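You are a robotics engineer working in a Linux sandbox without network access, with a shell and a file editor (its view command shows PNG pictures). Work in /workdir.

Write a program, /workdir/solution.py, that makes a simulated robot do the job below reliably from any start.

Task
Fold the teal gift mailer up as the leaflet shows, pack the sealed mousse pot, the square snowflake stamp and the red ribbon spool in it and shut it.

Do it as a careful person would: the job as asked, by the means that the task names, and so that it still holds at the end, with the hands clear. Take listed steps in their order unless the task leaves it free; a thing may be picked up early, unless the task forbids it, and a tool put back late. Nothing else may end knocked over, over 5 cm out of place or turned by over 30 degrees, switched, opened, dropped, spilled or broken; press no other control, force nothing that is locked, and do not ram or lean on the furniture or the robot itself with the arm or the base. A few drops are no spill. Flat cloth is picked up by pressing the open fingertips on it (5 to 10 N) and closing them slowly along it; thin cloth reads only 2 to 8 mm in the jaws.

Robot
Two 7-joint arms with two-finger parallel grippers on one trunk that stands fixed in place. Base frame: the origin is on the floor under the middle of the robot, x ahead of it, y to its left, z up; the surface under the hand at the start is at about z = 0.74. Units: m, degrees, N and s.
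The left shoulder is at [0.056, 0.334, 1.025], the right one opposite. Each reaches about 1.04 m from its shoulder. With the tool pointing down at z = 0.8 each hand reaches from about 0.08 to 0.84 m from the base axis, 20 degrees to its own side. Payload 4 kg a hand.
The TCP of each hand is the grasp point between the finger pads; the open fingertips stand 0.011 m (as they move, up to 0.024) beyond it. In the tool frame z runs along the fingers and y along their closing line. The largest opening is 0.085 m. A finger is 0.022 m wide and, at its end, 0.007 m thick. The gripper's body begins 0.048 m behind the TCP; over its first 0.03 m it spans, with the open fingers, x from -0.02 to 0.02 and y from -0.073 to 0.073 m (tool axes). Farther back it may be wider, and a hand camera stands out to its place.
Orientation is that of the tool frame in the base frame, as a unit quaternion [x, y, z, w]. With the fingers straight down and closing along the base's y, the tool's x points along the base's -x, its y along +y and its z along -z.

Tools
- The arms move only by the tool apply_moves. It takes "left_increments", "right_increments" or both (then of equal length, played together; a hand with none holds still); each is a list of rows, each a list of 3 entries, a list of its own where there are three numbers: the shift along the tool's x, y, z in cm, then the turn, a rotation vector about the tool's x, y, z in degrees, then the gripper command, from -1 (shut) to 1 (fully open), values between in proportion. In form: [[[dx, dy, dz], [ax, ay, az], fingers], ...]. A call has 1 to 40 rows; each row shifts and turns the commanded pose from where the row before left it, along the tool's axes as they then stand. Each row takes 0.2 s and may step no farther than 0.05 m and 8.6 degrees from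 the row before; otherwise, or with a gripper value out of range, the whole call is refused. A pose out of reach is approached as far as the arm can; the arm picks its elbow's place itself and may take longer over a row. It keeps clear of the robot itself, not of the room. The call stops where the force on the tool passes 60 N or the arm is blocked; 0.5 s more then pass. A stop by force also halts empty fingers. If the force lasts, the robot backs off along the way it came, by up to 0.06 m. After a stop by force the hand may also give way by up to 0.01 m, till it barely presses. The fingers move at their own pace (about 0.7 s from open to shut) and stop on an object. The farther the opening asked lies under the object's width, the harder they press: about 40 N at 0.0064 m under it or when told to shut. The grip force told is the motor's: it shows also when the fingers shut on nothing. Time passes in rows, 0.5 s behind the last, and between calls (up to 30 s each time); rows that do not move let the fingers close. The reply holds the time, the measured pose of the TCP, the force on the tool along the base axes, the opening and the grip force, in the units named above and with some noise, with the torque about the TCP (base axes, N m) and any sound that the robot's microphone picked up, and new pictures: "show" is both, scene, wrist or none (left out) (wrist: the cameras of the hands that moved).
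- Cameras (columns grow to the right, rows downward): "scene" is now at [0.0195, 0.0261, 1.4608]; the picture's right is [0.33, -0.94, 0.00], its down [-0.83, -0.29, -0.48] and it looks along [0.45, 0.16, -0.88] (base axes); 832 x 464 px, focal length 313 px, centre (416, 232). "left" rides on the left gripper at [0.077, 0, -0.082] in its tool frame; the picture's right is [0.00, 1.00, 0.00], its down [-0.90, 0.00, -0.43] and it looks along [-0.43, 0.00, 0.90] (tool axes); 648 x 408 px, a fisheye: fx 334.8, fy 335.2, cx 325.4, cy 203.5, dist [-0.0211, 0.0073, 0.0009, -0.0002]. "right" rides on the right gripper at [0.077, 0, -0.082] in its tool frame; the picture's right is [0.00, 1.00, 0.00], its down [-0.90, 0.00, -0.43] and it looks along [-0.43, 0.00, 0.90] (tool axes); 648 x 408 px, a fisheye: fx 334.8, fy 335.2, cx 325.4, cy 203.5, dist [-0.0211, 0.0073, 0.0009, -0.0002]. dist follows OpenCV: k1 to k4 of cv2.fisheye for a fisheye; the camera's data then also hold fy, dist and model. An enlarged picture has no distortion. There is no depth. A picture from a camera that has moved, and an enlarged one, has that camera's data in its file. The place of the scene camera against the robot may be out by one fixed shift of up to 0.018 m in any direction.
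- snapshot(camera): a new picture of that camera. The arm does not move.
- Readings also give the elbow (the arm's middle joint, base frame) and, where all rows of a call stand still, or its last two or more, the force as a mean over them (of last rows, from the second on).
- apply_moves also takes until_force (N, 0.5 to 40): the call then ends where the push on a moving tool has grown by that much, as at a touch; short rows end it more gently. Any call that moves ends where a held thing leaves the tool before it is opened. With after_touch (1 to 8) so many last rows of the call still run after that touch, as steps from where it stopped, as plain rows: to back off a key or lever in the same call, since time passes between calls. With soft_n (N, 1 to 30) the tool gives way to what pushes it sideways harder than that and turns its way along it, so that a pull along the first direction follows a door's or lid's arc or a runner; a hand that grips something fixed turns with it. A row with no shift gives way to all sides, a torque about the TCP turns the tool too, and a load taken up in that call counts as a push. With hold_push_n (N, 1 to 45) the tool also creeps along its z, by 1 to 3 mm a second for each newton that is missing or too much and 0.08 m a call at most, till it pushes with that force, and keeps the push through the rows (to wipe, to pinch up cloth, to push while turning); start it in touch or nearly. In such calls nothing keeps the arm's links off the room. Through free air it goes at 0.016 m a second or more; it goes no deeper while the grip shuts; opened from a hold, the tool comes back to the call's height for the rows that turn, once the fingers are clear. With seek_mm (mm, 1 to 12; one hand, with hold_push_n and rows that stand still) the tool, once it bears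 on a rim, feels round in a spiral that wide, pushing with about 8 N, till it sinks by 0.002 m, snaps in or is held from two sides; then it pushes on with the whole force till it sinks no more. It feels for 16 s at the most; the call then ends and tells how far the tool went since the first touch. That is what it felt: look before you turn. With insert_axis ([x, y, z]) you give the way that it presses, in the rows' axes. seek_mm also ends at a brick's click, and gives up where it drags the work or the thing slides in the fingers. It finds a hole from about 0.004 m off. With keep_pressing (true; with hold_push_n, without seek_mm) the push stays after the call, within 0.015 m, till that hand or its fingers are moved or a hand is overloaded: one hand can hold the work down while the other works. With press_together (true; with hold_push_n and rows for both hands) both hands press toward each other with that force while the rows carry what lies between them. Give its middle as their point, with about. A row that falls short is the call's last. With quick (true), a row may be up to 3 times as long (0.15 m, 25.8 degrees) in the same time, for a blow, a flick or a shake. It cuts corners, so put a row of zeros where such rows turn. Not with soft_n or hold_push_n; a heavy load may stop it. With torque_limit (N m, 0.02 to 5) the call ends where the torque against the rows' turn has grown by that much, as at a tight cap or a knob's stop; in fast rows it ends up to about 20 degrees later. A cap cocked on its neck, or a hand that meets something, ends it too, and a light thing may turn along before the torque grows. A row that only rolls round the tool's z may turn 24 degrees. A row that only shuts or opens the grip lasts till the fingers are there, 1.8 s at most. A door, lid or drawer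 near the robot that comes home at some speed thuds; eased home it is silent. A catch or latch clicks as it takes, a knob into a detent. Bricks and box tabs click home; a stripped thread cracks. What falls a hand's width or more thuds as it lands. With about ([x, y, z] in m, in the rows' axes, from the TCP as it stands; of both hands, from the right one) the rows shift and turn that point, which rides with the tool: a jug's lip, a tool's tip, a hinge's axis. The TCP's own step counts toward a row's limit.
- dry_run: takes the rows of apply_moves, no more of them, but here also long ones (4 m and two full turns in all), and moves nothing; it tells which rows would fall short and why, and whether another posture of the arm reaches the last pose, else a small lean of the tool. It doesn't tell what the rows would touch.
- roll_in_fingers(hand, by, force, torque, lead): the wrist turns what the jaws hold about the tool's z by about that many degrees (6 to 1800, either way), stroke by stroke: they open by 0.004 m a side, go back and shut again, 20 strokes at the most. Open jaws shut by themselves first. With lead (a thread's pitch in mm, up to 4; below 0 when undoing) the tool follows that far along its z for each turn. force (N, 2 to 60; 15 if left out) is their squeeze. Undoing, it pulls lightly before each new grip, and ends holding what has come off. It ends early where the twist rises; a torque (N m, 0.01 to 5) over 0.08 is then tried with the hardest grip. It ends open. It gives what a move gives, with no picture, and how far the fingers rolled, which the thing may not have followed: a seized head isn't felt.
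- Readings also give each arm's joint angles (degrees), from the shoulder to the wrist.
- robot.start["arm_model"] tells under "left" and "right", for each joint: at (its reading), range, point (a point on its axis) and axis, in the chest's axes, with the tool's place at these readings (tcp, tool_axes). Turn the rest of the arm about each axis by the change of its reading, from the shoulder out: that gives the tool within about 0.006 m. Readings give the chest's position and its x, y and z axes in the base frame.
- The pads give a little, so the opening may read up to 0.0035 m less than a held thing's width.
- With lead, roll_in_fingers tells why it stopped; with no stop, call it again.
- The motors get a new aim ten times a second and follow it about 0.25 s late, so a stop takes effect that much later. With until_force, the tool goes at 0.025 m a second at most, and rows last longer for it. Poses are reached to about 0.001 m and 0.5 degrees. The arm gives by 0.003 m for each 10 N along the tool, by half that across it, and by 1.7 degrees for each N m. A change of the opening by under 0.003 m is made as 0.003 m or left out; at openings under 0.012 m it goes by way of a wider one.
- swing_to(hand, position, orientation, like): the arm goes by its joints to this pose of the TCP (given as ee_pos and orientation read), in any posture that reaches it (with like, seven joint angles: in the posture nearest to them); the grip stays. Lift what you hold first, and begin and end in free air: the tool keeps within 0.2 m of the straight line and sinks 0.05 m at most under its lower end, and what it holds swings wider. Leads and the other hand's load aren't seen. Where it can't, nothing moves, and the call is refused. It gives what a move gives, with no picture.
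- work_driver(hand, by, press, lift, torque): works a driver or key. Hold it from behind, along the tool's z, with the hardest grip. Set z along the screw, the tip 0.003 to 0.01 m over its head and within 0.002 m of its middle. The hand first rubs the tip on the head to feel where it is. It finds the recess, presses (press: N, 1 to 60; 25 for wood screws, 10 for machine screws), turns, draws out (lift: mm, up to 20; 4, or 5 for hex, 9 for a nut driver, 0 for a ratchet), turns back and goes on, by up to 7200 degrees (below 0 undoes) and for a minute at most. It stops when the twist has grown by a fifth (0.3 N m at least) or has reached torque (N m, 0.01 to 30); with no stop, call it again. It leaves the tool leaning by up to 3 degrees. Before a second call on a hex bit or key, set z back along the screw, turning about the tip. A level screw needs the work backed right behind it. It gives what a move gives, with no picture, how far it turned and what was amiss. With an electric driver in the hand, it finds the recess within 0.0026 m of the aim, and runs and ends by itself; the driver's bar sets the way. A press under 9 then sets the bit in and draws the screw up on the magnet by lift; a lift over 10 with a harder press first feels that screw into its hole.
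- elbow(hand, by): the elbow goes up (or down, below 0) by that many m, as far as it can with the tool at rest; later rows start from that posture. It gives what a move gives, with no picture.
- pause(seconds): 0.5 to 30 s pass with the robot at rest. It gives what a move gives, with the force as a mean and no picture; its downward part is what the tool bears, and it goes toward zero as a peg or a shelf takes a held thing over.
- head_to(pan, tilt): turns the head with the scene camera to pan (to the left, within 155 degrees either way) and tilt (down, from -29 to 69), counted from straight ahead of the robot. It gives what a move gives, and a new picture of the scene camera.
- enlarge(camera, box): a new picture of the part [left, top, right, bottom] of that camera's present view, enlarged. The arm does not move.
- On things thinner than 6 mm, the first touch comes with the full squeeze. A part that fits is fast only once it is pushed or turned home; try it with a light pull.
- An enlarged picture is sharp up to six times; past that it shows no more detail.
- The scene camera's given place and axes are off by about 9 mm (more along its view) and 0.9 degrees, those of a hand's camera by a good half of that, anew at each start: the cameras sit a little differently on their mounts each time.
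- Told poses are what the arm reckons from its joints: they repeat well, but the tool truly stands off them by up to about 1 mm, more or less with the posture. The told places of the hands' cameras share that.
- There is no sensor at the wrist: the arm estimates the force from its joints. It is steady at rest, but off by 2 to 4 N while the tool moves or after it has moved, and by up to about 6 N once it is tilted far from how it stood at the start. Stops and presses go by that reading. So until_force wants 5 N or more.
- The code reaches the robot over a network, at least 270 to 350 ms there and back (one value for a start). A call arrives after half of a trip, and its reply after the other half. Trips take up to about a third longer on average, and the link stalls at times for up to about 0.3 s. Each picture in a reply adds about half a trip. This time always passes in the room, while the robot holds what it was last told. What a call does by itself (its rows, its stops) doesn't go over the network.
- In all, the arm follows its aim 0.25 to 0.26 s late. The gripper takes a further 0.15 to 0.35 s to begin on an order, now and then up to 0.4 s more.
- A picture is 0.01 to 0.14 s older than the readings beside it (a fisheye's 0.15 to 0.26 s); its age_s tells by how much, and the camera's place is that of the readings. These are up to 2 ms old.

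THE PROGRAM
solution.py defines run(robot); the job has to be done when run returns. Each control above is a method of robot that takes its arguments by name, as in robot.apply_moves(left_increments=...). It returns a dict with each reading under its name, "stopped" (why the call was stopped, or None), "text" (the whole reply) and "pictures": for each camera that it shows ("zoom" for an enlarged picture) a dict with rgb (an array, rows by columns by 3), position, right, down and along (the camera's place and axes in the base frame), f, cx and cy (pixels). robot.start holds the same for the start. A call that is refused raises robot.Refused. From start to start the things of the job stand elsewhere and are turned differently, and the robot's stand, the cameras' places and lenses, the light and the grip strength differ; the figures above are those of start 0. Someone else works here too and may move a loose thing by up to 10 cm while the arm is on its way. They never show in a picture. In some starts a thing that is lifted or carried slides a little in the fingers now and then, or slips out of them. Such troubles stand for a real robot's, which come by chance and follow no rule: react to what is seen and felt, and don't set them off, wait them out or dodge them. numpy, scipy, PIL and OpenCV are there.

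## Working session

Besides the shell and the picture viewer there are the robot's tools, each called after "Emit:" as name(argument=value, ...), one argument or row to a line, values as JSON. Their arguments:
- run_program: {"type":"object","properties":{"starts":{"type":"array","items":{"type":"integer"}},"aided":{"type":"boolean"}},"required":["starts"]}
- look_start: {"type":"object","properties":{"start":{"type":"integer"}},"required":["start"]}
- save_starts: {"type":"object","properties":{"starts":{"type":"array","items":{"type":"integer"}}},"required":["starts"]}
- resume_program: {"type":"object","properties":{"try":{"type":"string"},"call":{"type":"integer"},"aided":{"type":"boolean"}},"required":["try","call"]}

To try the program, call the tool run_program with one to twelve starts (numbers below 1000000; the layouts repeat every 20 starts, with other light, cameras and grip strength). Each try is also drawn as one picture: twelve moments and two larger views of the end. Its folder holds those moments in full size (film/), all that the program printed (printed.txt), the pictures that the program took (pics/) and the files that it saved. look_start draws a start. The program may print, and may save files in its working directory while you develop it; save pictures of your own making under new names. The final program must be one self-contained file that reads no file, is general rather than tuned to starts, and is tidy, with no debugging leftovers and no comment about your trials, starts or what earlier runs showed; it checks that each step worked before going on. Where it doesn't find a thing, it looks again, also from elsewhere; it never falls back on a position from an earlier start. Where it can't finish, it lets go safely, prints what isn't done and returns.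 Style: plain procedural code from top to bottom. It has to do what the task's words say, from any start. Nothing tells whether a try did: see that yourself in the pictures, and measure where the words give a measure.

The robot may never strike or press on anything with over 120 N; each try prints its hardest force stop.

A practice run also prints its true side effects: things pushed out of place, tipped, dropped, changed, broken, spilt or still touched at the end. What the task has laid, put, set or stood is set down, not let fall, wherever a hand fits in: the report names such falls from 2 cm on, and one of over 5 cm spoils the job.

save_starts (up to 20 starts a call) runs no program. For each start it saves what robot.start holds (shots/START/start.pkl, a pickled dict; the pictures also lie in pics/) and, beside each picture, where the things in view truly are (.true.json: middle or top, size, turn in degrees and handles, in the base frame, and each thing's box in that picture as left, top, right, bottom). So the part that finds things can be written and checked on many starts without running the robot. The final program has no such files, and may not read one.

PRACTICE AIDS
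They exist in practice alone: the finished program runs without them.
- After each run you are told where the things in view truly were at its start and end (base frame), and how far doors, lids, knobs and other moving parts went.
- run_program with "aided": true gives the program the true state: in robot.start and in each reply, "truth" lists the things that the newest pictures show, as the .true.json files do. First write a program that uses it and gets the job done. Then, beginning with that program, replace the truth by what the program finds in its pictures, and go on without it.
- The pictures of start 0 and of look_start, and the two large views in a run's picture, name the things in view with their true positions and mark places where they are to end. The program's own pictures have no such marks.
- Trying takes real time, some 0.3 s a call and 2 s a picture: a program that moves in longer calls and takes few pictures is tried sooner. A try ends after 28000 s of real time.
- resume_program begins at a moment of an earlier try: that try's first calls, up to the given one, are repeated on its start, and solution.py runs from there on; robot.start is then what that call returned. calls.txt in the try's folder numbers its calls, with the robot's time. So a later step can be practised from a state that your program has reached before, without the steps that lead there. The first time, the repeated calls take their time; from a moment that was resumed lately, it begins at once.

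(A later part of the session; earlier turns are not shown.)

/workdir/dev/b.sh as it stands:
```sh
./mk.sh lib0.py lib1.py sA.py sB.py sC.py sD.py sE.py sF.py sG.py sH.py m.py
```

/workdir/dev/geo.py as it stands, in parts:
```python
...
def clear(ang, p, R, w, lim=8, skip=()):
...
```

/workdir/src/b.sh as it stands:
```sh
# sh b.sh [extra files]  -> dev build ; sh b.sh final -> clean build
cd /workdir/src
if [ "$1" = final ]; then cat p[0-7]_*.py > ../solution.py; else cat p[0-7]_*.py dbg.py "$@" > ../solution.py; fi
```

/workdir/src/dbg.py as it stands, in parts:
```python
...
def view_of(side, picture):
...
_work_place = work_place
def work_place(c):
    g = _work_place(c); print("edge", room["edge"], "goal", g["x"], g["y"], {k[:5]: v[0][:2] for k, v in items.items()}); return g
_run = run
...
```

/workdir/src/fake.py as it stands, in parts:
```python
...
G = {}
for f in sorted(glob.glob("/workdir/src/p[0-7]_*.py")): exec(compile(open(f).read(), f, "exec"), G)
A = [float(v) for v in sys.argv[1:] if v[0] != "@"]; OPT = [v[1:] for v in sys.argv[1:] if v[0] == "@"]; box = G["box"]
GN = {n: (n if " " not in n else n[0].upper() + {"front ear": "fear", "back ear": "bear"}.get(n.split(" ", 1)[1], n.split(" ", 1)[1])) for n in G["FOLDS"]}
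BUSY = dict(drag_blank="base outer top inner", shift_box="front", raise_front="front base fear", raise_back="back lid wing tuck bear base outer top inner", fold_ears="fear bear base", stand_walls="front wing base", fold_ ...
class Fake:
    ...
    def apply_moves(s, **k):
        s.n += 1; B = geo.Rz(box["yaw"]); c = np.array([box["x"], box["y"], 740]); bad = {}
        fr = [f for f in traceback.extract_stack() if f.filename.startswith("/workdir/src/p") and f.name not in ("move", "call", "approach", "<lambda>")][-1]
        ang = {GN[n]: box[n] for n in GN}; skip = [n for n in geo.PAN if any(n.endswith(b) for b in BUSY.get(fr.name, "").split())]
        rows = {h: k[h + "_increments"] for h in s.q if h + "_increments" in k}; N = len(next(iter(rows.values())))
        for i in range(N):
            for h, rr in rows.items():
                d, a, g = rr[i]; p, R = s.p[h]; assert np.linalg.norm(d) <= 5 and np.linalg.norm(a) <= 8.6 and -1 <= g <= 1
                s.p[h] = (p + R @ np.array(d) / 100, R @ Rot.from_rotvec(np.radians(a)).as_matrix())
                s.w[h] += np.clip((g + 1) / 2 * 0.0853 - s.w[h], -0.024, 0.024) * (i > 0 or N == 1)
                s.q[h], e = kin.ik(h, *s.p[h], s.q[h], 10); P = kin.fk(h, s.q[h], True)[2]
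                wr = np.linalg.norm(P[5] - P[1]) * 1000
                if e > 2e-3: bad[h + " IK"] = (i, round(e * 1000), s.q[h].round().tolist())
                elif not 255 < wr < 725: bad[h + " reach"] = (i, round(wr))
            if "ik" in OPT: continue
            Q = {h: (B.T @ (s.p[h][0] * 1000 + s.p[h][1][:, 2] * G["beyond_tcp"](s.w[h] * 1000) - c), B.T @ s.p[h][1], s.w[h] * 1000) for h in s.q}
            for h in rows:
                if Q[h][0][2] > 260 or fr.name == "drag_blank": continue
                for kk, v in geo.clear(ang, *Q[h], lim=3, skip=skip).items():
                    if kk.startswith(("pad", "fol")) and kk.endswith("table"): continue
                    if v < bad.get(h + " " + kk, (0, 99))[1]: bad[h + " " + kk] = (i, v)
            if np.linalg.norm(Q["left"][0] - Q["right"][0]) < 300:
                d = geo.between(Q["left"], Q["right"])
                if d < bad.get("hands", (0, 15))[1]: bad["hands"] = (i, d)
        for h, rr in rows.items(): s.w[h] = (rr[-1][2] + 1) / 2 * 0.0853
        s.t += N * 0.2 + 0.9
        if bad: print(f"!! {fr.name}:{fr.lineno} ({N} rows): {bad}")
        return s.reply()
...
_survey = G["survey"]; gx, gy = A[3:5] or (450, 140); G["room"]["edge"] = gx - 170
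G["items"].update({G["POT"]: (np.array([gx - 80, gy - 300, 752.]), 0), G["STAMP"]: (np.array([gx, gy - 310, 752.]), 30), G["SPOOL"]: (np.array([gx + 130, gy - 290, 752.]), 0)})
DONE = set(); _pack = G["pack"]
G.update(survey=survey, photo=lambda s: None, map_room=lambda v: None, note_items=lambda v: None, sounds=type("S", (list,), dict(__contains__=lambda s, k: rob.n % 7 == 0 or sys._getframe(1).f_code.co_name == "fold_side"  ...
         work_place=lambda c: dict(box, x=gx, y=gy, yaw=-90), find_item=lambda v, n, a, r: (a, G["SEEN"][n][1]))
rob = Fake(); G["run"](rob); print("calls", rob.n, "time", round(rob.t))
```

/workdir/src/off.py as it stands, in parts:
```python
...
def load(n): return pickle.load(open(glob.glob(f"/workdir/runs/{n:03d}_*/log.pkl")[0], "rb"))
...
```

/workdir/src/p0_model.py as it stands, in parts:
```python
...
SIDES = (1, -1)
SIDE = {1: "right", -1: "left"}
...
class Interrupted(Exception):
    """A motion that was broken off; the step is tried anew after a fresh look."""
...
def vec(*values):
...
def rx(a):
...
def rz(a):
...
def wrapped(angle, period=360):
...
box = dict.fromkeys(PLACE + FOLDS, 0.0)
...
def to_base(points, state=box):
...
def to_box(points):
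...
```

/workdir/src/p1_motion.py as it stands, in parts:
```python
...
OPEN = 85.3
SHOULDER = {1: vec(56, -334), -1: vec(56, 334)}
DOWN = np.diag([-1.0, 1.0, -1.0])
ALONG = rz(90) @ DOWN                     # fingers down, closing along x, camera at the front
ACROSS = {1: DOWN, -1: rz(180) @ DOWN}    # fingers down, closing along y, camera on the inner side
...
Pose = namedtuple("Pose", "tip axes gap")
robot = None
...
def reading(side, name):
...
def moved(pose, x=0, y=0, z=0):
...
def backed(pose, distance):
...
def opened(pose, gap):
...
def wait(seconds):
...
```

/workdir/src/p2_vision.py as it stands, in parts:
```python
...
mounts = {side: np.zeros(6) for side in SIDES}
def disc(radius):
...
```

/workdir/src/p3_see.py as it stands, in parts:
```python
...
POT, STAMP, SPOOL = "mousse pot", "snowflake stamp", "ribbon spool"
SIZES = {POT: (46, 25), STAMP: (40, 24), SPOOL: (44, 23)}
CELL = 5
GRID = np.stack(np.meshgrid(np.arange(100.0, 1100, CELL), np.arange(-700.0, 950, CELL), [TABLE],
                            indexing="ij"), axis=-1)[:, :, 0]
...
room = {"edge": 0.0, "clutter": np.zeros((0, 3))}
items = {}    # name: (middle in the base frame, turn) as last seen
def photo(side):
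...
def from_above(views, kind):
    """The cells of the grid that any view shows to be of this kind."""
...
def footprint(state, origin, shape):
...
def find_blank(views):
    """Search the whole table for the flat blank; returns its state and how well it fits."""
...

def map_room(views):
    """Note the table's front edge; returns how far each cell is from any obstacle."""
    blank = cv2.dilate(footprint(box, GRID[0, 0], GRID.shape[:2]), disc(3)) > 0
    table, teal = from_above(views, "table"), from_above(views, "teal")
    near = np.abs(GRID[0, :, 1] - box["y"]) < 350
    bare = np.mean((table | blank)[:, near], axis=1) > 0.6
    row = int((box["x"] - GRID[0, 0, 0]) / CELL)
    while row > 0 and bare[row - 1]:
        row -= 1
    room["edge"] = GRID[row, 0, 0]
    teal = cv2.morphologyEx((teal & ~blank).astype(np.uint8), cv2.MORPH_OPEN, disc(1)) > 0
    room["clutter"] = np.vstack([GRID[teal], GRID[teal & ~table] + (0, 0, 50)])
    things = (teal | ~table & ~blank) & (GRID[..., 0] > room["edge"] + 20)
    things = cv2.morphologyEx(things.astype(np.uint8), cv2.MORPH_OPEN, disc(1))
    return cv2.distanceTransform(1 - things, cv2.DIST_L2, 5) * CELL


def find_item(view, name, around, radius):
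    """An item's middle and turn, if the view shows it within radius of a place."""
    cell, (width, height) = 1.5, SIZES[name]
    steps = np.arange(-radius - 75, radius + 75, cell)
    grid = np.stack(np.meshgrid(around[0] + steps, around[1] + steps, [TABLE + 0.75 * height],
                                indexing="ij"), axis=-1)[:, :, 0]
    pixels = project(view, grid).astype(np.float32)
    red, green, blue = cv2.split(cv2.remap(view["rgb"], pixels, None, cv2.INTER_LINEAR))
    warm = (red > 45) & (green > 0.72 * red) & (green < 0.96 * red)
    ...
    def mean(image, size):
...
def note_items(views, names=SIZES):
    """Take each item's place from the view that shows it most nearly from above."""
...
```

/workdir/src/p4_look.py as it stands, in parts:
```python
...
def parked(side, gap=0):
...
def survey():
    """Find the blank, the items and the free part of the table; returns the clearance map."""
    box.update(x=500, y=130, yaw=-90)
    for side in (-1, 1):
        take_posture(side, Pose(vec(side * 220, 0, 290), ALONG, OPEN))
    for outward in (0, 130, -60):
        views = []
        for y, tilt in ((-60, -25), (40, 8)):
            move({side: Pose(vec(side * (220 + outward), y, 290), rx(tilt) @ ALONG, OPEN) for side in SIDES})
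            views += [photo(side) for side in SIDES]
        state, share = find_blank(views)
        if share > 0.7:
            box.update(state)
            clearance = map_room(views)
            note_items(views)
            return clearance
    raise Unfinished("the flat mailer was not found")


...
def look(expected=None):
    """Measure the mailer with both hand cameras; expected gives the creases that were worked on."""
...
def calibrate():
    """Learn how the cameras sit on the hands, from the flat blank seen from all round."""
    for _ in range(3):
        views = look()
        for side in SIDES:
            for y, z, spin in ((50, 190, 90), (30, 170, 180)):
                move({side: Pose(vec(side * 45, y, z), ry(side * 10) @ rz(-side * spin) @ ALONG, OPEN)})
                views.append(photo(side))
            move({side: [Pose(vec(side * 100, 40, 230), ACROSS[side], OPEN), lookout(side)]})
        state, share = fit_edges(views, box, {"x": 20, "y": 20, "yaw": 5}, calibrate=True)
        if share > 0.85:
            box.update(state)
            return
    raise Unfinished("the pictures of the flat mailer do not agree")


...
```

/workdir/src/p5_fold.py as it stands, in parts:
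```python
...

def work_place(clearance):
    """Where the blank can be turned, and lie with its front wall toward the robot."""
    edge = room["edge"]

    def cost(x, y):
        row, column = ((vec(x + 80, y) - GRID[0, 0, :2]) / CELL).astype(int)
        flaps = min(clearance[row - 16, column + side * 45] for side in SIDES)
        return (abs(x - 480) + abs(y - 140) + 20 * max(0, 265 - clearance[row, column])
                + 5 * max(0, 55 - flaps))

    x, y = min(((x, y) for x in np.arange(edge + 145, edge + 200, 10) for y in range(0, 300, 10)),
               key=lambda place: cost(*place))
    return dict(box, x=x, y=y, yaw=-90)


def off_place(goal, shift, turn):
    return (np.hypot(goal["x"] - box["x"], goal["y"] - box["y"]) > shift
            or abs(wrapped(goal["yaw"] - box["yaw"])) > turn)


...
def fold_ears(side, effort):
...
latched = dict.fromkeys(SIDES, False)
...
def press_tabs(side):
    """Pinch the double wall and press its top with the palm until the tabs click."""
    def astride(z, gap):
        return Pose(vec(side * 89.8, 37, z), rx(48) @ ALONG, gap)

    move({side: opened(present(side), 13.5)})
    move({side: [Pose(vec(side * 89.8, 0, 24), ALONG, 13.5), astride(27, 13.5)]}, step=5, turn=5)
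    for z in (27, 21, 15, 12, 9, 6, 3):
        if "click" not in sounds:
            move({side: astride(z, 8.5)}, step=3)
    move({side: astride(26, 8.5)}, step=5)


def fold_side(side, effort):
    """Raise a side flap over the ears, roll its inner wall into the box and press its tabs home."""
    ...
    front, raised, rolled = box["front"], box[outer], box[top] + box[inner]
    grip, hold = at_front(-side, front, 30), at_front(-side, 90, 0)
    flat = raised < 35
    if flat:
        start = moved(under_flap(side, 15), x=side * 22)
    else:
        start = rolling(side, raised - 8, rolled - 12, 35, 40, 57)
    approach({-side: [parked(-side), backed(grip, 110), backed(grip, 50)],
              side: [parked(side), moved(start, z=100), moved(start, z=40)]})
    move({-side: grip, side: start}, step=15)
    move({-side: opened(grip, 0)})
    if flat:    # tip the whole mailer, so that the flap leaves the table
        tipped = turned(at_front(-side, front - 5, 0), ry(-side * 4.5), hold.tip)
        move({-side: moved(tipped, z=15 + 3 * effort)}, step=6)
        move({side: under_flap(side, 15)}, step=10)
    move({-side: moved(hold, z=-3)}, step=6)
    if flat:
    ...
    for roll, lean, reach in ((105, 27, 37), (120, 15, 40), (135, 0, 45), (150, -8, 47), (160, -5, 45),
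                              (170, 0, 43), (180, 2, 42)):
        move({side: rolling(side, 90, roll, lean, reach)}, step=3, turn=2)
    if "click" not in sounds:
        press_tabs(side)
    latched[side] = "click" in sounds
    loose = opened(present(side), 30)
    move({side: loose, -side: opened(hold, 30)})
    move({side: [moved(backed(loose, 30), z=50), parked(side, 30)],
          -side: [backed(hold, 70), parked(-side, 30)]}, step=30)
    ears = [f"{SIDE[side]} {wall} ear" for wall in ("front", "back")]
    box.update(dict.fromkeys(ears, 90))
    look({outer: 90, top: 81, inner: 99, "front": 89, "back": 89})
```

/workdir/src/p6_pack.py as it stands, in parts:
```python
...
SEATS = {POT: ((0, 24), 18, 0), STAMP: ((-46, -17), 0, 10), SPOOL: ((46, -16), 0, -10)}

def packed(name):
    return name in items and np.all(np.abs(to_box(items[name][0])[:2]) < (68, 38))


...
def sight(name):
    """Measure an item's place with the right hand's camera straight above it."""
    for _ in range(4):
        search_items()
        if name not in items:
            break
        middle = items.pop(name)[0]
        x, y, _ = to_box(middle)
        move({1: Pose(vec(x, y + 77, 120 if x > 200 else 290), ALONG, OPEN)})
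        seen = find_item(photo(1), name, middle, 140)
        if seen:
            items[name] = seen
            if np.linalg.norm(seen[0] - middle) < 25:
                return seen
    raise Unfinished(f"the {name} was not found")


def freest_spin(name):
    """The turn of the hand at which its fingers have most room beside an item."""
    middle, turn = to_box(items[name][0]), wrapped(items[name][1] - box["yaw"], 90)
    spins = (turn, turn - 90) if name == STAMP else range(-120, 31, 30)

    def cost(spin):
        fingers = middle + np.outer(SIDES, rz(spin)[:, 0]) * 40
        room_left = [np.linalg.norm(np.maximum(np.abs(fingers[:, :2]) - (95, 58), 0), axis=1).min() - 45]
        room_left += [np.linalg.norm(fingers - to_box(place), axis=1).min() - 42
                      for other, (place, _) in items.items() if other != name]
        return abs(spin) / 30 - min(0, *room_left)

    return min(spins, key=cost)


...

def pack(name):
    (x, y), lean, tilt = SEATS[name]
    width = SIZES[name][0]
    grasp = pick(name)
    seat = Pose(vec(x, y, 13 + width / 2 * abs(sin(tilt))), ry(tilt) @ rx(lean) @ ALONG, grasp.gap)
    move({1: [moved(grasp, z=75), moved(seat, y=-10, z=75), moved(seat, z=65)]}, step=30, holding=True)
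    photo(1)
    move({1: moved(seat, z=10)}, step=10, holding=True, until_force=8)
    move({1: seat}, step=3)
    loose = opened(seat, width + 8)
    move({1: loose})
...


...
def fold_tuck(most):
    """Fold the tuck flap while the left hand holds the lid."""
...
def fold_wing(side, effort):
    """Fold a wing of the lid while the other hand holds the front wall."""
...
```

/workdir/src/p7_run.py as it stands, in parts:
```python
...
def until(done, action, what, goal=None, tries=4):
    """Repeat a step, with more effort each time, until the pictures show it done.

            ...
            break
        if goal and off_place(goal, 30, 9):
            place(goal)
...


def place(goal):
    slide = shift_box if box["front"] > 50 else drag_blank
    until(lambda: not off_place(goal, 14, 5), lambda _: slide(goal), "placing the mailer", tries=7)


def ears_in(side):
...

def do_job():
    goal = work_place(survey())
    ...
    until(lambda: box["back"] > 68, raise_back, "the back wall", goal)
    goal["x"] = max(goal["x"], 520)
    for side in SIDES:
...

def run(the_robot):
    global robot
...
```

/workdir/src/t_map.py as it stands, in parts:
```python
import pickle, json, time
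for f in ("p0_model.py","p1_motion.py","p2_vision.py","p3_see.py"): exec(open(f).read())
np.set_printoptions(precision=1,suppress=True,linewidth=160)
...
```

```bash
cd /workdir/src; sed -i 's/off_place(goal, 30, 9)/off_place(goal, 18, 9)/; s/off_place(goal, 14, 5)/off_place(goal, 13, 5)/; s/max(goal\["x"\], 520)/max(goal["x"], 528)/' p7_run.py; for a in "400 100 -60 400 60" "540 200 -100 545 260" "540 200 -100 545 60" "420 200 -100 400 260" ; do echo "== $a"; python3 fake.py $a @ik | cut -c1-170; done; python3 - <<'E'
from off import *
import json
for s in range(20):
    st=pickle.load(open(f'../shots/{s}/start.pkl','rb'))
    for k in mounts: mounts[k]=np.zeros(6)
    room['edge']=0; items.clear()
    views=[view_of(k,st['pictures'][SIDE[k]]) for k in SIDES]
    new,q=find_blank(views); box.update(new); d=map_room(views); g=work_place(d); print(s,room['edge'],g['x'],g['y'],end=' | ')
E
```

```text
== 400 100 -60 400 60
!! calibrate:86 (24 rows): {'left IK': (23, 2, [-36.0, 30.0, -49.0, 89.0, -4.0, 78.0, 175.0])}
!! look:70 (13 rows): {'left IK': (12, 3, [-37.0, 28.0, -48.0, 91.0, -6.0, 76.0, 175.0])}
!! fold_ears:176 (11 rows): {'left IK': (8, 8, [-37.0, 81.0, -67.0, 65.0, 23.0, 70.0, 175.0])}
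!! pick:59 (5 rows): {'right IK': (4, 93, [11.0, 24.0, -23.0, 145.0, 120.0, 22.0, 29.0])}
!! pick:63 (4 rows): {'right IK': (3, 110, [6.0, 37.0, -31.0, 145.0, 129.0, 36.0, 19.0])}
!! pick:65 (1 rows): {'right IK': (0, 111, [6.0, 35.0, -32.0, 145.0, 127.0, 35.0, 21.0])}
!! pack:77 (17 rows): {'right IK': (2, 52, [11.0, 11.0, -21.0, 145.0, 72.0, 14.0, 79.0]), 'right reach': (3, 241)}
!! shut_lid:145 (22 rows): {'right reach': (18, 253)}
calls 215 time 533
== 540 200 -100 545 260
!! look:70 (7 rows): {'left IK': (6, 19, [-39.0, 59.0, -64.0, 42.0, 25.0, 108.0, 175.0])}
!! look:70 (1 rows): {'left IK': (0, 8, [-40.0, 60.0, -69.0, 42.0, 29.0, 108.0, 175.0])}
!! calibrate:84 (12 rows): {'right reach': (9, 735), 'right IK': (11, 269, [47.0, 84.0, -25.0, 2.0, 21.0, 117.0, 56.0])}
!! calibrate:84 (12 rows): {'right IK': (11, 48, [44.0, 76.0, -12.0, 2.0, 4.0, 101.0, -44.0])}
!! calibrate:86 (24 rows): {'right IK': (13, 20, [41.0, 68.0, 47.0, 2.0, -50.0, 108.0, 63.0]), 'right reach': (14, 727)}
!! calibrate:86 (24 rows): {'left IK': (23, 3, [-41.0, 59.0, -69.0, 44.0, 28.0, 108.0, 175.0])}
!! look:70 (12 rows): {'left IK': (11, 4, [-40.0, 60.0, -70.0, 42.0, 30.0, 109.0, 175.0])}
!! raise_back:131 (17 rows): {'right IK': (16, 14, [46.0, 64.0, 16.0, 61.0, -58.0, 48.0, 175.0])}
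!! raise_back:132 (7 rows): {'right IK': (3, 2, [42.0, 65.0, 8.0, 61.0, -50.0, 44.0, 175.0])}
!! raise_back:136 (7 rows): {'left reach': (5, 733), 'left IK': (6, 129, [-1.0, 90.0, -32.0, 2.0, 29.0, 117.0, 77.0])}
!! raise_back:137 (2 rows): {'left IK': (1, 182, [0.0, 96.0, -30.0, 2.0, 28.0, 117.0, 81.0])}
!! raise_back:138 (26 rows): {'left IK': (6, 11, [-5.0, 85.0, -30.0, 2.0, 24.0, 112.0, 72.0]), 'left reach': (11, 725)}
!! raise_back:141 (10 rows): {'left reach': (9, 727)}
!! raise_back:143 (6 rows): {'right IK': (4, 3, [20.0, 59.0, -20.0, 79.0, -28.0, 30.0, 175.0])}
!! look:70 (13 rows): {'left IK': (12, 6, [-40.0, 60.0, -70.0, 42.0, 30.0, 109.0, 175.0])}
!! fold_ears:176 (11 rows): {'right IK': (9, 2, [2.0, 74.0, -39.0, 55.0, -10.0, 54.0, 175.0])}
!! look:70 (4 rows): {'left IK': (3, 3, [-40.0, 61.0, -71.0, 42.0, 30.0, 109.0, 175.0])}
!! fold_ears:176 (11 rows): {'left IK': (10, 36, [-41.0, 98.0, -114.0, 34.0, 70.0, 109.0, 175.0])}
!! fold_ears:179 (7 rows): {'left IK': (3, 6, [-39.0, 103.0, -123.0, 40.0, 78.0, 109.0, 175.0])}
!! look:70 (4 rows): {'left IK': (3, 23, [-39.0, 72.0, -108.0, 42.0, 61.0, 117.0, 163.0])}
!! stand_walls:198 (13 rows): {'right reach': (10, 725), 'right IK': (12, 167, [29.0, 87.0, -12.0, 2.0, -13.0, 102.0, 149.0])}
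!! stand_walls:200 (8 rows): {'right IK': (0, 86, [29.0, 83.0, -11.0, 2.0, -14.0, 96.0, 150.0]), 'right reach': (2, 726)}
!! stand_walls:201 (7 rows): {'right reach': (3, 735)}
!! look:70 (4 rows): {'left IK': (3, 10, [-40.0, 71.0, -104.0, 42.0, 57.0, 117.0, 164.0])}
!! fold_side:278 (4 rows): {'right reach': (2, 730), 'right IK': (3, 27, [49.0, 85.0, -2.0, 2.0, 8.0, 102.0, 133.0])}
!! fold_side:278 (2 rows): {'right reach': (0, 730)}
!! look:70 (4 rows): {'left IK': (3, 4, [-40.0, 70.0, -102.0, 42.0, 56.0, 117.0, 165.0])}
!! pack:77 (16 rows): {'right reach': (13, 732), 'right IK': (15, 204, [52.0, 88.0, -10.0, 2.0, 4.0, 105.0, 130.0])}
!! pack:79 (6 rows): {'right IK': (5, 113, [51.0, 88.0, 3.0, 2.0, -9.0, 93.0, 129.0])}
!! pack:80 (4 rows): {'right IK': (3, 97, [50.0, 89.0, 11.0, 2.0, -17.0, 92.0, 128.0])}
!! pack:82 (1 rows): {'right IK': (0, 96, [50.0, 89.0, 13.0, 2.0, -19.0, 91.0, 128.0])}
!! pack:83 (6 rows): {'right IK': (5, 111, [49.0, 81.0, 36.0, 2.0, -44.0, 99.0, 123.0])}
!! look:70 (7 rows): {'right IK': (0, 9, [49.0, 75.0, 36.0, 2.0, -45.0, 96.0, 131.0])}
!! sight:30 (7 rows): {'right reach': (2, 728), 'right IK': (6, 110, [19.0, 79.0, 65.0, 2.0, -68.0, 103.0, 149.0])}
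!! pick:59 (4 rows): {'right IK': (3, 6, [43.0, 74.0, 67.0, 42.0, -63.0, 87.0, 175.0])}
!! pick:63 (4 rows): {'right IK': (3, 6, [43.0, 75.0, 62.0, 44.0, -59.0, 82.0, 175.0])}
!! pick:65 (1 rows): {'right IK': (0, 4, [43.0, 75.0, 61.0, 44.0, -58.0, 82.0, 175.0])}
!! pack:77 (14 rows): {'right reach': (9, 730), 'right IK': (13, 74, [49.0, 79.0, 91.0, 2.0, -87.0, 105.0, 124.0])}
!! pack:79 (6 rows): {'right IK': (5, 105, [49.0, 81.0, 123.0, 2.0, -118.0, 99.0, 122.0])}
!! pack:80 (4 rows): {'right IK': (3, 121, [49.0, 81.0, 130.0, 2.0, -125.0, 97.0, 122.0])}
!! pack:82 (1 rows): {'right IK': (0, 122, [49.0, 81.0, 131.0, 2.0, -126.0, 97.0, 122.0])}
!! pack:83 (6 rows): {'right IK': (5, 168, [47.0, 71.0, 134.0, 2.0, -132.0, 101.0, 120.0])}
!! look:70 (6 rows): {'right IK': (5, 37, [44.0, 70.0, 106.0, 38.0, -120.0, 117.0, 165.0]), 'right reach': (1, 731)}
!! fold_tuck:97 (16 rows): {'right IK': (15, 130, [29.0, 71.0, 106.0, 2.0, -139.0, 85.0, 138.0]), 'left IK': (5, 3, [-41.0, 78.0, -84.0, 29.0, 32.0, 117.0, 136.0]), 'righ
!! fold_tuck:98 (6 rows): {'right IK': (5, 161, [30.0, 71.0, 128.0, 2.0, -161.0, 82.0, 141.0])}
!! fold_tuck:100 (16 rows): {'right IK': (4, 34, [36.0, 73.0, 133.0, 2.0, -163.0, 90.0, 141.0]), 'right reach': (5, 731)}
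!! fold_tuck:104 (4 rows): {'right IK': (3, 52, [59.0, 74.0, 112.0, 71.0, -118.0, 117.0, 175.0])}
!! look:70 (12 rows): {'right IK': (6, 4, [52.0, 68.0, 99.0, 54.0, -107.0, 117.0, 175.0]), 'left IK': (7, 6, [-40.0, 74.0, -83.0, 31.0, 35.0, 117.0, 148.0])}
!! fold_wing:117 (24 rows): {'left IK': (18, 7, [-38.0, 92.0, -86.0, 16.0, 23.0, 117.0, 106.0]), 'right IK': (12, 42, [67.0, 85.0, 115.0, 82.0, -105.0, 117.0, 175.0]), 'l
!! fold_wing:126 (14 rows): {'right IK': (13, 92, [66.0, 86.0, 118.0, 84.0, -107.0, 117.0, 175.0])}
!! look:70 (12 rows): {'right IK': (9, 3, [50.0, 68.0, 97.0, 49.0, -103.0, 117.0, 174.0]), 'left IK': (8, 7, [-39.0, 70.0, -77.0, 32.0, 32.0, 117.0, 158.0])}
!! shut_lid:145 (22 rows): {'right IK': (14, 32, [74.0, 93.0, 118.0, 103.0, -125.0, 117.0, 175.0])}
!! shut_lid:159 (7 rows): {'right IK': (6, 95, [66.0, 87.0, 120.0, 84.0, -108.0, 117.0, 175.0])}
!! look:70 (12 rows): {'right IK': (9, 3, [50.0, 68.0, 97.0, 49.0, -103.0, 117.0, 174.0])}
calls 208 time 515
== 540 200 -100 545 60
!! raise_back:136 (7 rows): {'left reach': (3, 727), 'left IK': (6, 183, [13.0, 94.0, -9.0, 2.0, 1.0, 117.0, 57.0])}
!! raise_back:137 (2 rows): {'left IK': (1, 212, [12.0, 98.0, -5.0, 2.0, -5.0, 117.0, 55.0])}
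!! raise_back:138 (26 rows): {'left IK': (11, 9, [11.0, 81.0, 28.0, 2.0, -38.0, 113.0, 56.0]), 'left reach': (14, 727)}
!! raise_back:141 (10 rows): {'left reach': (8, 733), 'left IK': (9, 22, [11.0, 82.0, 29.0, 2.0, -39.0, 113.0, 55.0])}
!! raise_back:145 (23 rows): {'left reach': (1, 727)}
!! look:70 (13 rows): {'left IK': (12, 24, [-13.0, 42.0, -21.0, 58.0, -11.0, 91.0, 175.0])}
!! fold_ears:176 (11 rows): {'left IK': (1, 4, [-23.0, 37.0, -34.0, 81.0, -1.0, 70.0, 175.0])}
!! fold_ears:176 (11 rows): {'left IK': (9, 2, [-36.0, 82.0, -68.0, 61.0, 25.0, 72.0, 175.0])}
calls 208 time 516
== 420 200 -100 400 260
!! drag_blank:49 (14 rows): {'left IK': (6, 5, [-75.0, 27.0, -58.0, 86.0, 23.0, 80.0, 175.0])}
!! calibrate:86 (24 rows): {'left IK': (23, 5, [-65.0, 47.0, -73.0, 80.0, 19.0, 93.0, 175.0])}
!! look:70 (4 rows): {'left IK': (3, 3, [-43.0, 58.0, -69.0, 48.0, 27.0, 106.0, 175.0])}
!! fold_ears:176 (11 rows): {'left IK': (10, 27, [-43.0, 99.0, -113.0, 39.0, 68.0, 108.0, 175.0])}
!! fold_ears:179 (7 rows): {'left IK': (2, 5, [-42.0, 102.0, -119.0, 43.0, 73.0, 108.0, 175.0])}
!! look:70 (4 rows): {'left IK': (3, 17, [-42.0, 73.0, -109.0, 48.0, 60.0, 117.0, 160.0])}
!! stand_walls:198 (13 rows): {'right reach': (12, 732)}
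!! look:70 (4 rows): {'left IK': (3, 5, [-43.0, 72.0, -106.0, 48.0, 57.0, 117.0, 161.0])}
!! fold_side:278 (4 rows): {'right reach': (3, 727)}
!! fold_side:284 (15 rows): {'left reach': (2, 242)}
!! pack:77 (17 rows): {'right IK': (16, 106, [54.0, 84.0, -34.0, 2.0, 28.0, 96.0, 130.0])}
!! pack:79 (6 rows): {'right IK': (5, 24, [52.0, 85.0, -33.0, 2.0, 27.0, 87.0, 128.0])}
!! pack:80 (4 rows): {'right IK': (3, 11, [52.0, 86.0, -33.0, 2.0, 26.0, 86.0, 128.0])}
!! pack:82 (1 rows): {'right IK': (0, 13, [52.0, 86.0, -33.0, 2.0, 26.0, 86.0, 128.0])}
!! pack:83 (6 rows): {'right IK': (5, 114, [55.0, 82.0, -31.0, 2.0, 25.0, 100.0, 130.0])}
!! look:70 (7 rows): {'right reach': (0, 727)}
!! pack:77 (13 rows): {'right reach': (10, 734), 'right IK': (12, 237, [57.0, 93.0, -20.0, 2.0, 30.0, 117.0, 141.0])}
!! pack:79 (6 rows): {'right IK': (5, 224, [55.0, 95.0, -10.0, 2.0, 18.0, 117.0, 134.0])}
!! pack:80 (4 rows): {'right IK': (3, 216, [53.0, 95.0, 1.0, 2.0, 6.0, 117.0, 130.0])}
!! pack:82 (1 rows): {'right IK': (0, 213, [52.0, 94.0, 4.0, 2.0, 2.0, 117.0, 129.0])}
!! pack:83 (6 rows): {'right IK': (5, 154, [49.0, 83.0, 39.0, 2.0, -37.0, 117.0, 120.0])}
!! look:70 (6 rows): {'right IK': (0, 28, [49.0, 75.0, 40.0, 2.0, -39.0, 110.0, 130.0])}
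!! fold_tuck:97 (16 rows): {'right reach': (13, 726), 'right IK': (15, 151, [30.0, 78.0, 37.0, 2.0, -70.0, 96.0, 131.0])}
!! fold_tuck:98 (6 rows): {'right IK': (5, 47, [34.0, 75.0, 80.0, 2.0, -112.0, 89.0, 140.0])}
!! fold_tuck:100 (16 rows): {'right IK': (2, 10, [37.0, 74.0, 88.0, 2.0, -119.0, 92.0, 141.0]), 'right reach': (3, 735)}
!! fold_tuck:104 (4 rows): {'right IK': (3, 47, [63.0, 72.0, 109.0, 76.0, -112.0, 117.0, 175.0])}
!! look:70 (12 rows): {'right IK': (8, 3, [53.0, 66.0, 97.0, 54.0, -103.0, 117.0, 175.0])}
!! fold_wing:117 (23 rows): {'right IK': (0, 2, [46.0, 66.0, 89.0, 44.0, -103.0, 117.0, 165.0])}
!! fold_wing:117 (23 rows): {'left IK': (12, 3, [-41.0, 89.0, -73.0, 20.0, 11.0, 117.0, 108.0]), 'right IK': (11, 45, [70.0, 84.0, 115.0, 86.0, -103.0, 117.0, 175.0])}
!! fold_wing:126 (14 rows): {'right IK': (13, 95, [69.0, 86.0, 118.0, 87.0, -104.0, 117.0, 175.0])}
!! look:70 (12 rows): {'right IK': (10, 3, [51.0, 66.0, 95.0, 49.0, -101.0, 117.0, 174.0]), 'left IK': (6, 4, [-43.0, 73.0, -78.0, 35.0, 27.0, 117.0, 145.0])}
!! shut_lid:145 (22 rows): {'right IK': (14, 32, [77.0, 93.0, 118.0, 107.0, -123.0, 117.0, 175.0])}
!! shut_lid:159 (7 rows): {'right IK': (6, 98, [69.0, 86.0, 119.0, 88.0, -105.0, 117.0, 175.0])}
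!! look:70 (12 rows): {'right IK': (10, 3, [51.0, 66.0, 95.0, 49.0, -101.0, 117.0, 174.0])}
calls 215 time 532
0 300.0 445.0 260 | 1 315.0 480.0 140 | 2 285.0 430.0 240 | 3 315.0 480.0 140 | 4 360.0 505.0 140 | 5 370.0 515.0 250 | 6 325.0 470.0 200 | 7 340.0 485.0 240 | 8 315.0 460.0 290 | 9 360.0 505.0 210 | 10 330.0 475.0 50 | 11 360.0 505.0 140 | 12 345.0 520.0 220 | 13 305.0 480.0 140 | 14 365.0 510.0 240 | 15 300.0 445.0 170 | 16 335.0 480.0 220 | 17 305.0 450.0 240 | 18 365.0 510.0 140 | 19 340.0 485.0 280 | 
```

```bash
cd /workdir/src; cat > reach.py <<'E'
"""wrist-distance margin of each step over places of the mailer"""
import sys; sys.argv = ["", "450", "140", "-90", "450", "140", "@ik"]
src = open("fake.py").read().replace('rob = Fake(); G["run"](rob)', 'rob = Fake()').replace('print("calls", rob.n, "time", round(rob.t))', '').replace('if bad: print', 'if False: print')
exec(src)
REC = {}; _move = G["move"]
def move(ways, *a, **k):
    st = [f for f in traceback.extract_stack() if f.filename.startswith("/workdir/src/p") and f.name not in ("move", "approach", "<lambda>")][-1]
    for s, w in ways.items():
        for p in ([w] if isinstance(w, G["Pose"]) else w): REC.setdefault(st.name, []).append((s, p.tip - p.axes[:, 2] * (L + G["beyond_tcp"](p.gap)), st.lineno))
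    return _move(ways, *a, **k)
P, T, pts, _ = kin.fk("left", rob.q["left"], True); L = np.linalg.norm(P - pts[5]) * 1000
SH = {s: kin.fk(h, rob.q[h], True)[2][1] * 1000 for s, h in G["SIDE"].items()}
G["move"] = move; G["run"](rob)
def margin(name, x, y, yaw):
    r = REC[name]; W = np.array([p[1] for p in r]) @ geo.Rz(yaw).T + (x, y, 740); d = np.linalg.norm(W - [SH[p[0]] for p in r], axis=1)
    m = np.minimum(d - 245, 735 - d); i = m.argmin(); return m[i], r[i][2], "RL"[r[i][0] < 0], d[i] > 500
import os
YAW = float(os.environ.get("YAW", -90))
for name in (os.environ.get("ONLY") or " ".join(n for n in REC if n not in ("survey", "sight", "pick", "drag_blank"))).split():
    print(name)
    for x in ((400, 450, 500, 540) if name in ("calibrate", "raise_front", "raise_back") else (480, 510, 540)):
        print("  ", x, " ".join("%4.0f%s%s%-3d" % (m, h, "><"[1 - far], l) if m < 15 else "   .     " for y in (20, 80, 140, 200, 260) for m, l, h, far in [margin(name, x, y, YAW)]))
E
python3 reach.py
```

```text
look
   480    .         .         .         .         .     
   510    .         .         .         .         .     
   540    .         .         .         .         .     
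calibrate
   400    .         .         .         .         .     
   450    .         .         .         .         .     
   500    .         .         .         .        -4R>86 
   540    .         .         .         7R>86   -31R>86 
raise_front
   400    .         .         .         .         .     
   450    .         .         .         .         .     
   500    .         .         .         .         .     
   540    .         .         .         .         .     
raise_back
   400    .         .         .         .         .     
   450    .         .         .         .         .     
   500   -2L>137   11L>137    .         .         .     
   540  -41L>137  -28L>137  -21L>137  -18L>137  -20L>137
shift_box
   480    .         .         .         .         .     
   510    .         .         .         .         .     
   540    .         .         .         .         .     
fold_ears
   480    .         .         .         .         .     
   510    .         .         .         .         .     
   540    .         .         .         .         .     
stand_walls
   480    .         .         .         .         .     
   510    .         .         .         .         .     
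   540    .         .         .         .       -10R>198
fold_side
   480    .         9L<284  -25L<284  -46L<284  -51L<284
   510    .         .         1L<284  -17L<284  -21L<284
   540    .         .         .        12L<284   -4R>278
press_tabs
   480    .         .        -6L<243  -25L<243  -29L<243
   510    .         .         .         4L<243    0L<243
   540    .         .         .         .         .     
pack
   480  -40R<77   -16R<77     .         .        -5R>83 
   510  -16R<77     6R<77     .         .       -22R>83 
   540   10R<77     .         .         7R>77   -39R>77 
fold_tuck
   480    .         .         .         .         4R>97 
   510    .         .         .        13R>97   -19R>97 
   540    .         .         .       -12R>97   -42R>97 
fold_wing
   480    .         .         .         .         .     
   510    .         .         .         .         .     
   540    .         .         .         .         0L>117
shut_lid
   480  -50R<145  -30R<145  -11R<149    .         .     
   510  -21R<145   -3R<145    .         .         .     
   540    9R<145    .         .         .         .     
```

```bash
cd /workdir/src; cat > ed.py <<'E'
def sub(f, a, b):
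    s = open(f).read(); assert s.count(a) == 1, (f, a, s.count(a)); open(f, 'w').write(s.replace(a, b))
def between(f, a, b, new):
    s = open(f).read(); i = s.index(a); j = s.index(b, i + 1) if b else len(s); open(f, 'w').write(s[:i] + new + s[j:])
E
python3 - <<'E'
from ed import *
between('p3_see.py','def map_room(','def find_item(','''def map_room(views):
    """Note the table's front edge, and whatever else is teal."""
    blank = cv2.dilate(footprint(box, GRID[0, 0], GRID.shape[:2]), disc(3)) > 0
    table, teal = from_above(views, "table"), from_above(views, "teal")
    near = np.abs(GRID[0, :, 1] - box["y"]) < 350
    bare = np.mean((table | blank)[:, near], axis=1) > 0.6
    row = int((box["x"] - GRID[0, 0, 0]) / CELL)
    while row > 0 and bare[row - 1]:
        row -= 1
    room["edge"] = GRID[row, 0, 0]
    teal = cv2.morphologyEx((teal & ~blank).astype(np.uint8), cv2.MORPH_OPEN, disc(1)) > 0
    room["clutter"] = np.vstack([GRID[teal], GRID[teal & ~table] + (0, 0, 50)])


''')
sub('p4_look.py','''    """Find the blank, the items and the free part of the table; returns the clearance map."""''','''    """Find the blank, the items and the table's edge."""''')
sub('p4_look.py','''            clearance = map_room(views)
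            note_items(views)
            return clearance
''','''            map_room(views)
            note_items(views)
            return
''')
sub('p4_look.py','vec(side * 45, y, z)','vec(side * 65, y, z)')
between('p5_fold.py','def work_place(','def off_place(','''def work_place():
    """Where the blank can be turned between the items and the clutter, its front wall toward the robot."""
    edge, clutter = room["edge"], room["clutter"]
    beside = clutter[(clutter[:, 0] < edge + 450) & (clutter[:, 1] > box["y"] + 120), 1]
    right = max((place[1] for place, _ in items.values()), default=-150)
    y = min(max(right + 290, 130), beside.min(initial=900) - 295)
    return {"x": edge + np.clip(450 - edge, 145, 165), "y": np.clip(y, 90, 210), "yaw": -90}


''')
sub('p5_fold.py','''[parked(side), moved(start, z=100), moved(start, z=40)]})''','''[parked(side), moved(backed(start, 50), z=60), backed(start, 50)]})''')
sub('p5_fold.py','''    move({side: astride(26, 8.5)}, step=5)
''','''    move({side: astride(26, 8.5)}, step=5)
''')
sub('p5_fold.py','''    move({side: [moved(backed(loose, 30), z=50), parked(side, 30)],
''','''    upright = Pose(vec(side * 89.8, -4, 40), ALONG, 30)
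    move({side: [upright, moved(upright, z=60), parked(side, 30)],
''')
between('p6_pack.py','SEATS =','def packed','''SEATS = {POT: ((44, -16), 6, -10), STAMP: ((-46, -18), 0, 10), SPOOL: ((0, 26), 18, 0)}


''')
sub('p6_pack.py','''move({1: Pose(vec(x, y + 77, 120 if x > 200 else 290), ALONG, OPEN)})''','''move({1: Pose(vec(x + 77, y, 120 if x > 170 else 290), ACROSS[1], OPEN)})''')
between('p6_pack.py','def freest_spin(','def pack(','''def best_grasp(name):
    """The grasp of an item that leaves the fingers most room and is in easy reach."""
    middle, turn = to_box(items[name][0]), wrapped(items[name][1] - box["yaw"], 90)

    def grasp(spin):
        return Pose(vec(*middle[:2], 11), rz(spin) @ rx(SEATS[name][1]) @ ALONG, SIZES[name][0] + 24)

    def cost(spin):
        fingers = middle + np.outer(SIDES, rz(spin)[:, 0]) * 40
        stretch = np.linalg.norm(to_base(backed(grasp(spin), WRIST).tip)[:2] - SHOULDER[1])
        spare = [np.linalg.norm(fingers - to_box(place), axis=1).min() - 42
                 for other, (place, _) in items.items() if other != name]
        spare += [np.linalg.norm(np.maximum(np.abs(fingers[:, :2]) - (95, 58), 0), axis=1).min() - 45,
                  stretch - 265, 700 - stretch]
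        return abs(spin + 20) / 30 - min(0, *spare)

    return grasp(min((turn, turn - 90) if name == STAMP else range(-180, 31, 15), key=cost))


def pick(name):
    """Take an item from the table; returns the hand's pose as it grips."""
    middle, _ = sight(name)
    grasp = best_grasp(name)
    move({1: [moved(grasp, z=110), moved(grasp, z=35)]})
    seen = find_item(photo(1), name, middle, 140)
    if not seen or np.linalg.norm(seen[0] - middle) > 14:
        raise Interrupted(f"the {name} has moved")
    move({1: grasp}, step=10, until_force=8)
    grasp = opened(grasp, SIZES[name][0] - 3)
    move({1: grasp})
    wait(0.5)
    if reading(1, "grip_force") < 2:
        raise Interrupted(f"the {name} is not between the fingers")
    return grasp


def in_the_way(name, goal):
    return name in items and items[name][0][1] > goal["y"] - 268


def set_aside(name, goal):
    """Carry an item, just over the table, to the right of where the flaps and the hands need room."""
    grasp = pick(name)
    spot = vec(items[name][0][0], goal["y"] - 325, items[name][0][2])
    while any(np.linalg.norm(place - spot) < 70 for other, (place, _) in items.items() if other != name):
        spot[1] -= 20
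    down = grasp._replace(tip=vec(*to_box(spot)[:2], grasp.tip[2]))
    move({1: [moved(grasp, z=12), moved(down, z=12), down]}, step=15, holding=True)
    loose = opened(down, down.gap + 25)
    move({1: loose})
    move({1: moved(loose, z=110)})
    look()


''')
sub('p1_motion.py','''SHOULDER = {1: vec(56, -334), -1: vec(56, 334)}
''','''SHOULDER = {1: vec(56, -334), -1: vec(56, 334)}
WRIST = 330    # from the finger tips back to the wrist joint
''')
between('p7_run.py','def do_job','def run(','''def make_room(goal):
    for name in SIZES:
        until(lambda: not in_the_way(name, goal), lambda _: set_aside(name, goal), f"moving the {name} aside")


def do_job():
    survey()
    goal = work_place()
    make_room(goal)
    place(goal)
    calibrate()
    until(lambda: box["front"] > 70, raise_front, "the front wall", goal)
    goal["x"] = min(goal["x"], 475)
    until(lambda: box["back"] > 68, raise_back, "the back wall", goal)
    goal["x"] = 532
    make_room(goal)
    for side in SIDES:
        until(lambda: ears_in(side), lambda effort: fold_ears(side, effort), "the ears", goal)
    until(lambda: min(box["front"], box["back"]) > 75, stand_walls, "the long walls", goal)
    for side in SIDES:
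        until(lambda: latched[side] and box[f"{SIDE[side]} outer"] > 82,
              lambda effort: fold_side(side, effort), "the side walls", goal)
    goal["y"] = np.clip(goal["y"], 130, 155)
    for name in SIZES:
        until(lambda: packed(name), lambda _: pack(name), f"packing the {name}", goal)
    until(lambda: box["tuck"] > 72, lambda effort: fold_tuck(146 + 10 * effort), "the tuck flap", goal)
    for side in SIDES:
        until(lambda: box[f"{SIDE[side]} wing"] > 87, lambda effort: fold_wing(side, effort), "the wings", goal)
    until(lambda: box["lid"] > 86, shut_lid, "shutting the lid", goal)


''')
sub('dbg.py','''def work_place(c):
    g = _work_place(c)''','''def work_place():
    g = _work_place()''')
sub('fake.py','work_place=lambda c:','work_place=lambda:')
sub('fake.py','gx - 80, gy - 300','gx - 110, gy - 300')
E
python3 - <<'E'
import sys; sys.path.insert(0,'/workdir/dev'); import kin, numpy as np
P,T,p,_=kin.fk('left',[-42.2, 27.1, -71.6, 89.4, 25.9, 82.3, 148.9],True); print(np.linalg.norm(P-p[5]),p[1])
E
sed -n 20,34p p6_pack.py | head -3; python3 fake.py 450 200 -100 450 200 | grep -v "raise_front\|press_tabs" | cut -c1-170
```

```text
0.3095000161582631 [0.05639791 0.33399811 1.0248    ]


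def sight(name):
!! look:70 (7 rows): {'left IK': (6, 3, [-50.0, 44.0, -62.0, 74.0, 12.0, 90.0, 175.0])}
!! calibrate:86 (24 rows): {'left IK': (23, 5, [-51.0, 43.0, -61.0, 75.0, 11.0, 89.0, 175.0])}
!! fold_ears:170 (11 rows): {'left IK': (10, 7, [-44.0, 94.0, -95.0, 49.0, 51.0, 95.0, 175.0])}
!! fold_side:272 (4 rows): {'hands': (3, 14.4)}
!! fold_side:272 (4 rows): {'hands': (3, 14.6)}
!! shift_box:67 (4 rows): {'right knuckle/Rtop': (1, -0.9), 'right knuckle/Rinner': (1, -0.7), 'right padP/Rfear': (2, -1.2), 'right padP/Rtop': (2, -1.1), 'right padP/Ri
!! pack:103 (1 rows): {'right fol/Rinner': (0, 2.9)}
!! pack:104 (6 rows): {'right fol/Rinner': (0, 2.9)}
!! fold_wing:143 (16 rows): {'right fol/lid': (15, 0.9)}
!! fold_wing:143 (16 rows): {'left fol/lid': (15, 0.9)}
calls 222 time 555
```

```bash
cd /workdir/src; sh b.sh; cp -r /workdir/src /workdir/bak_src_1
```

```text
(no output)
```

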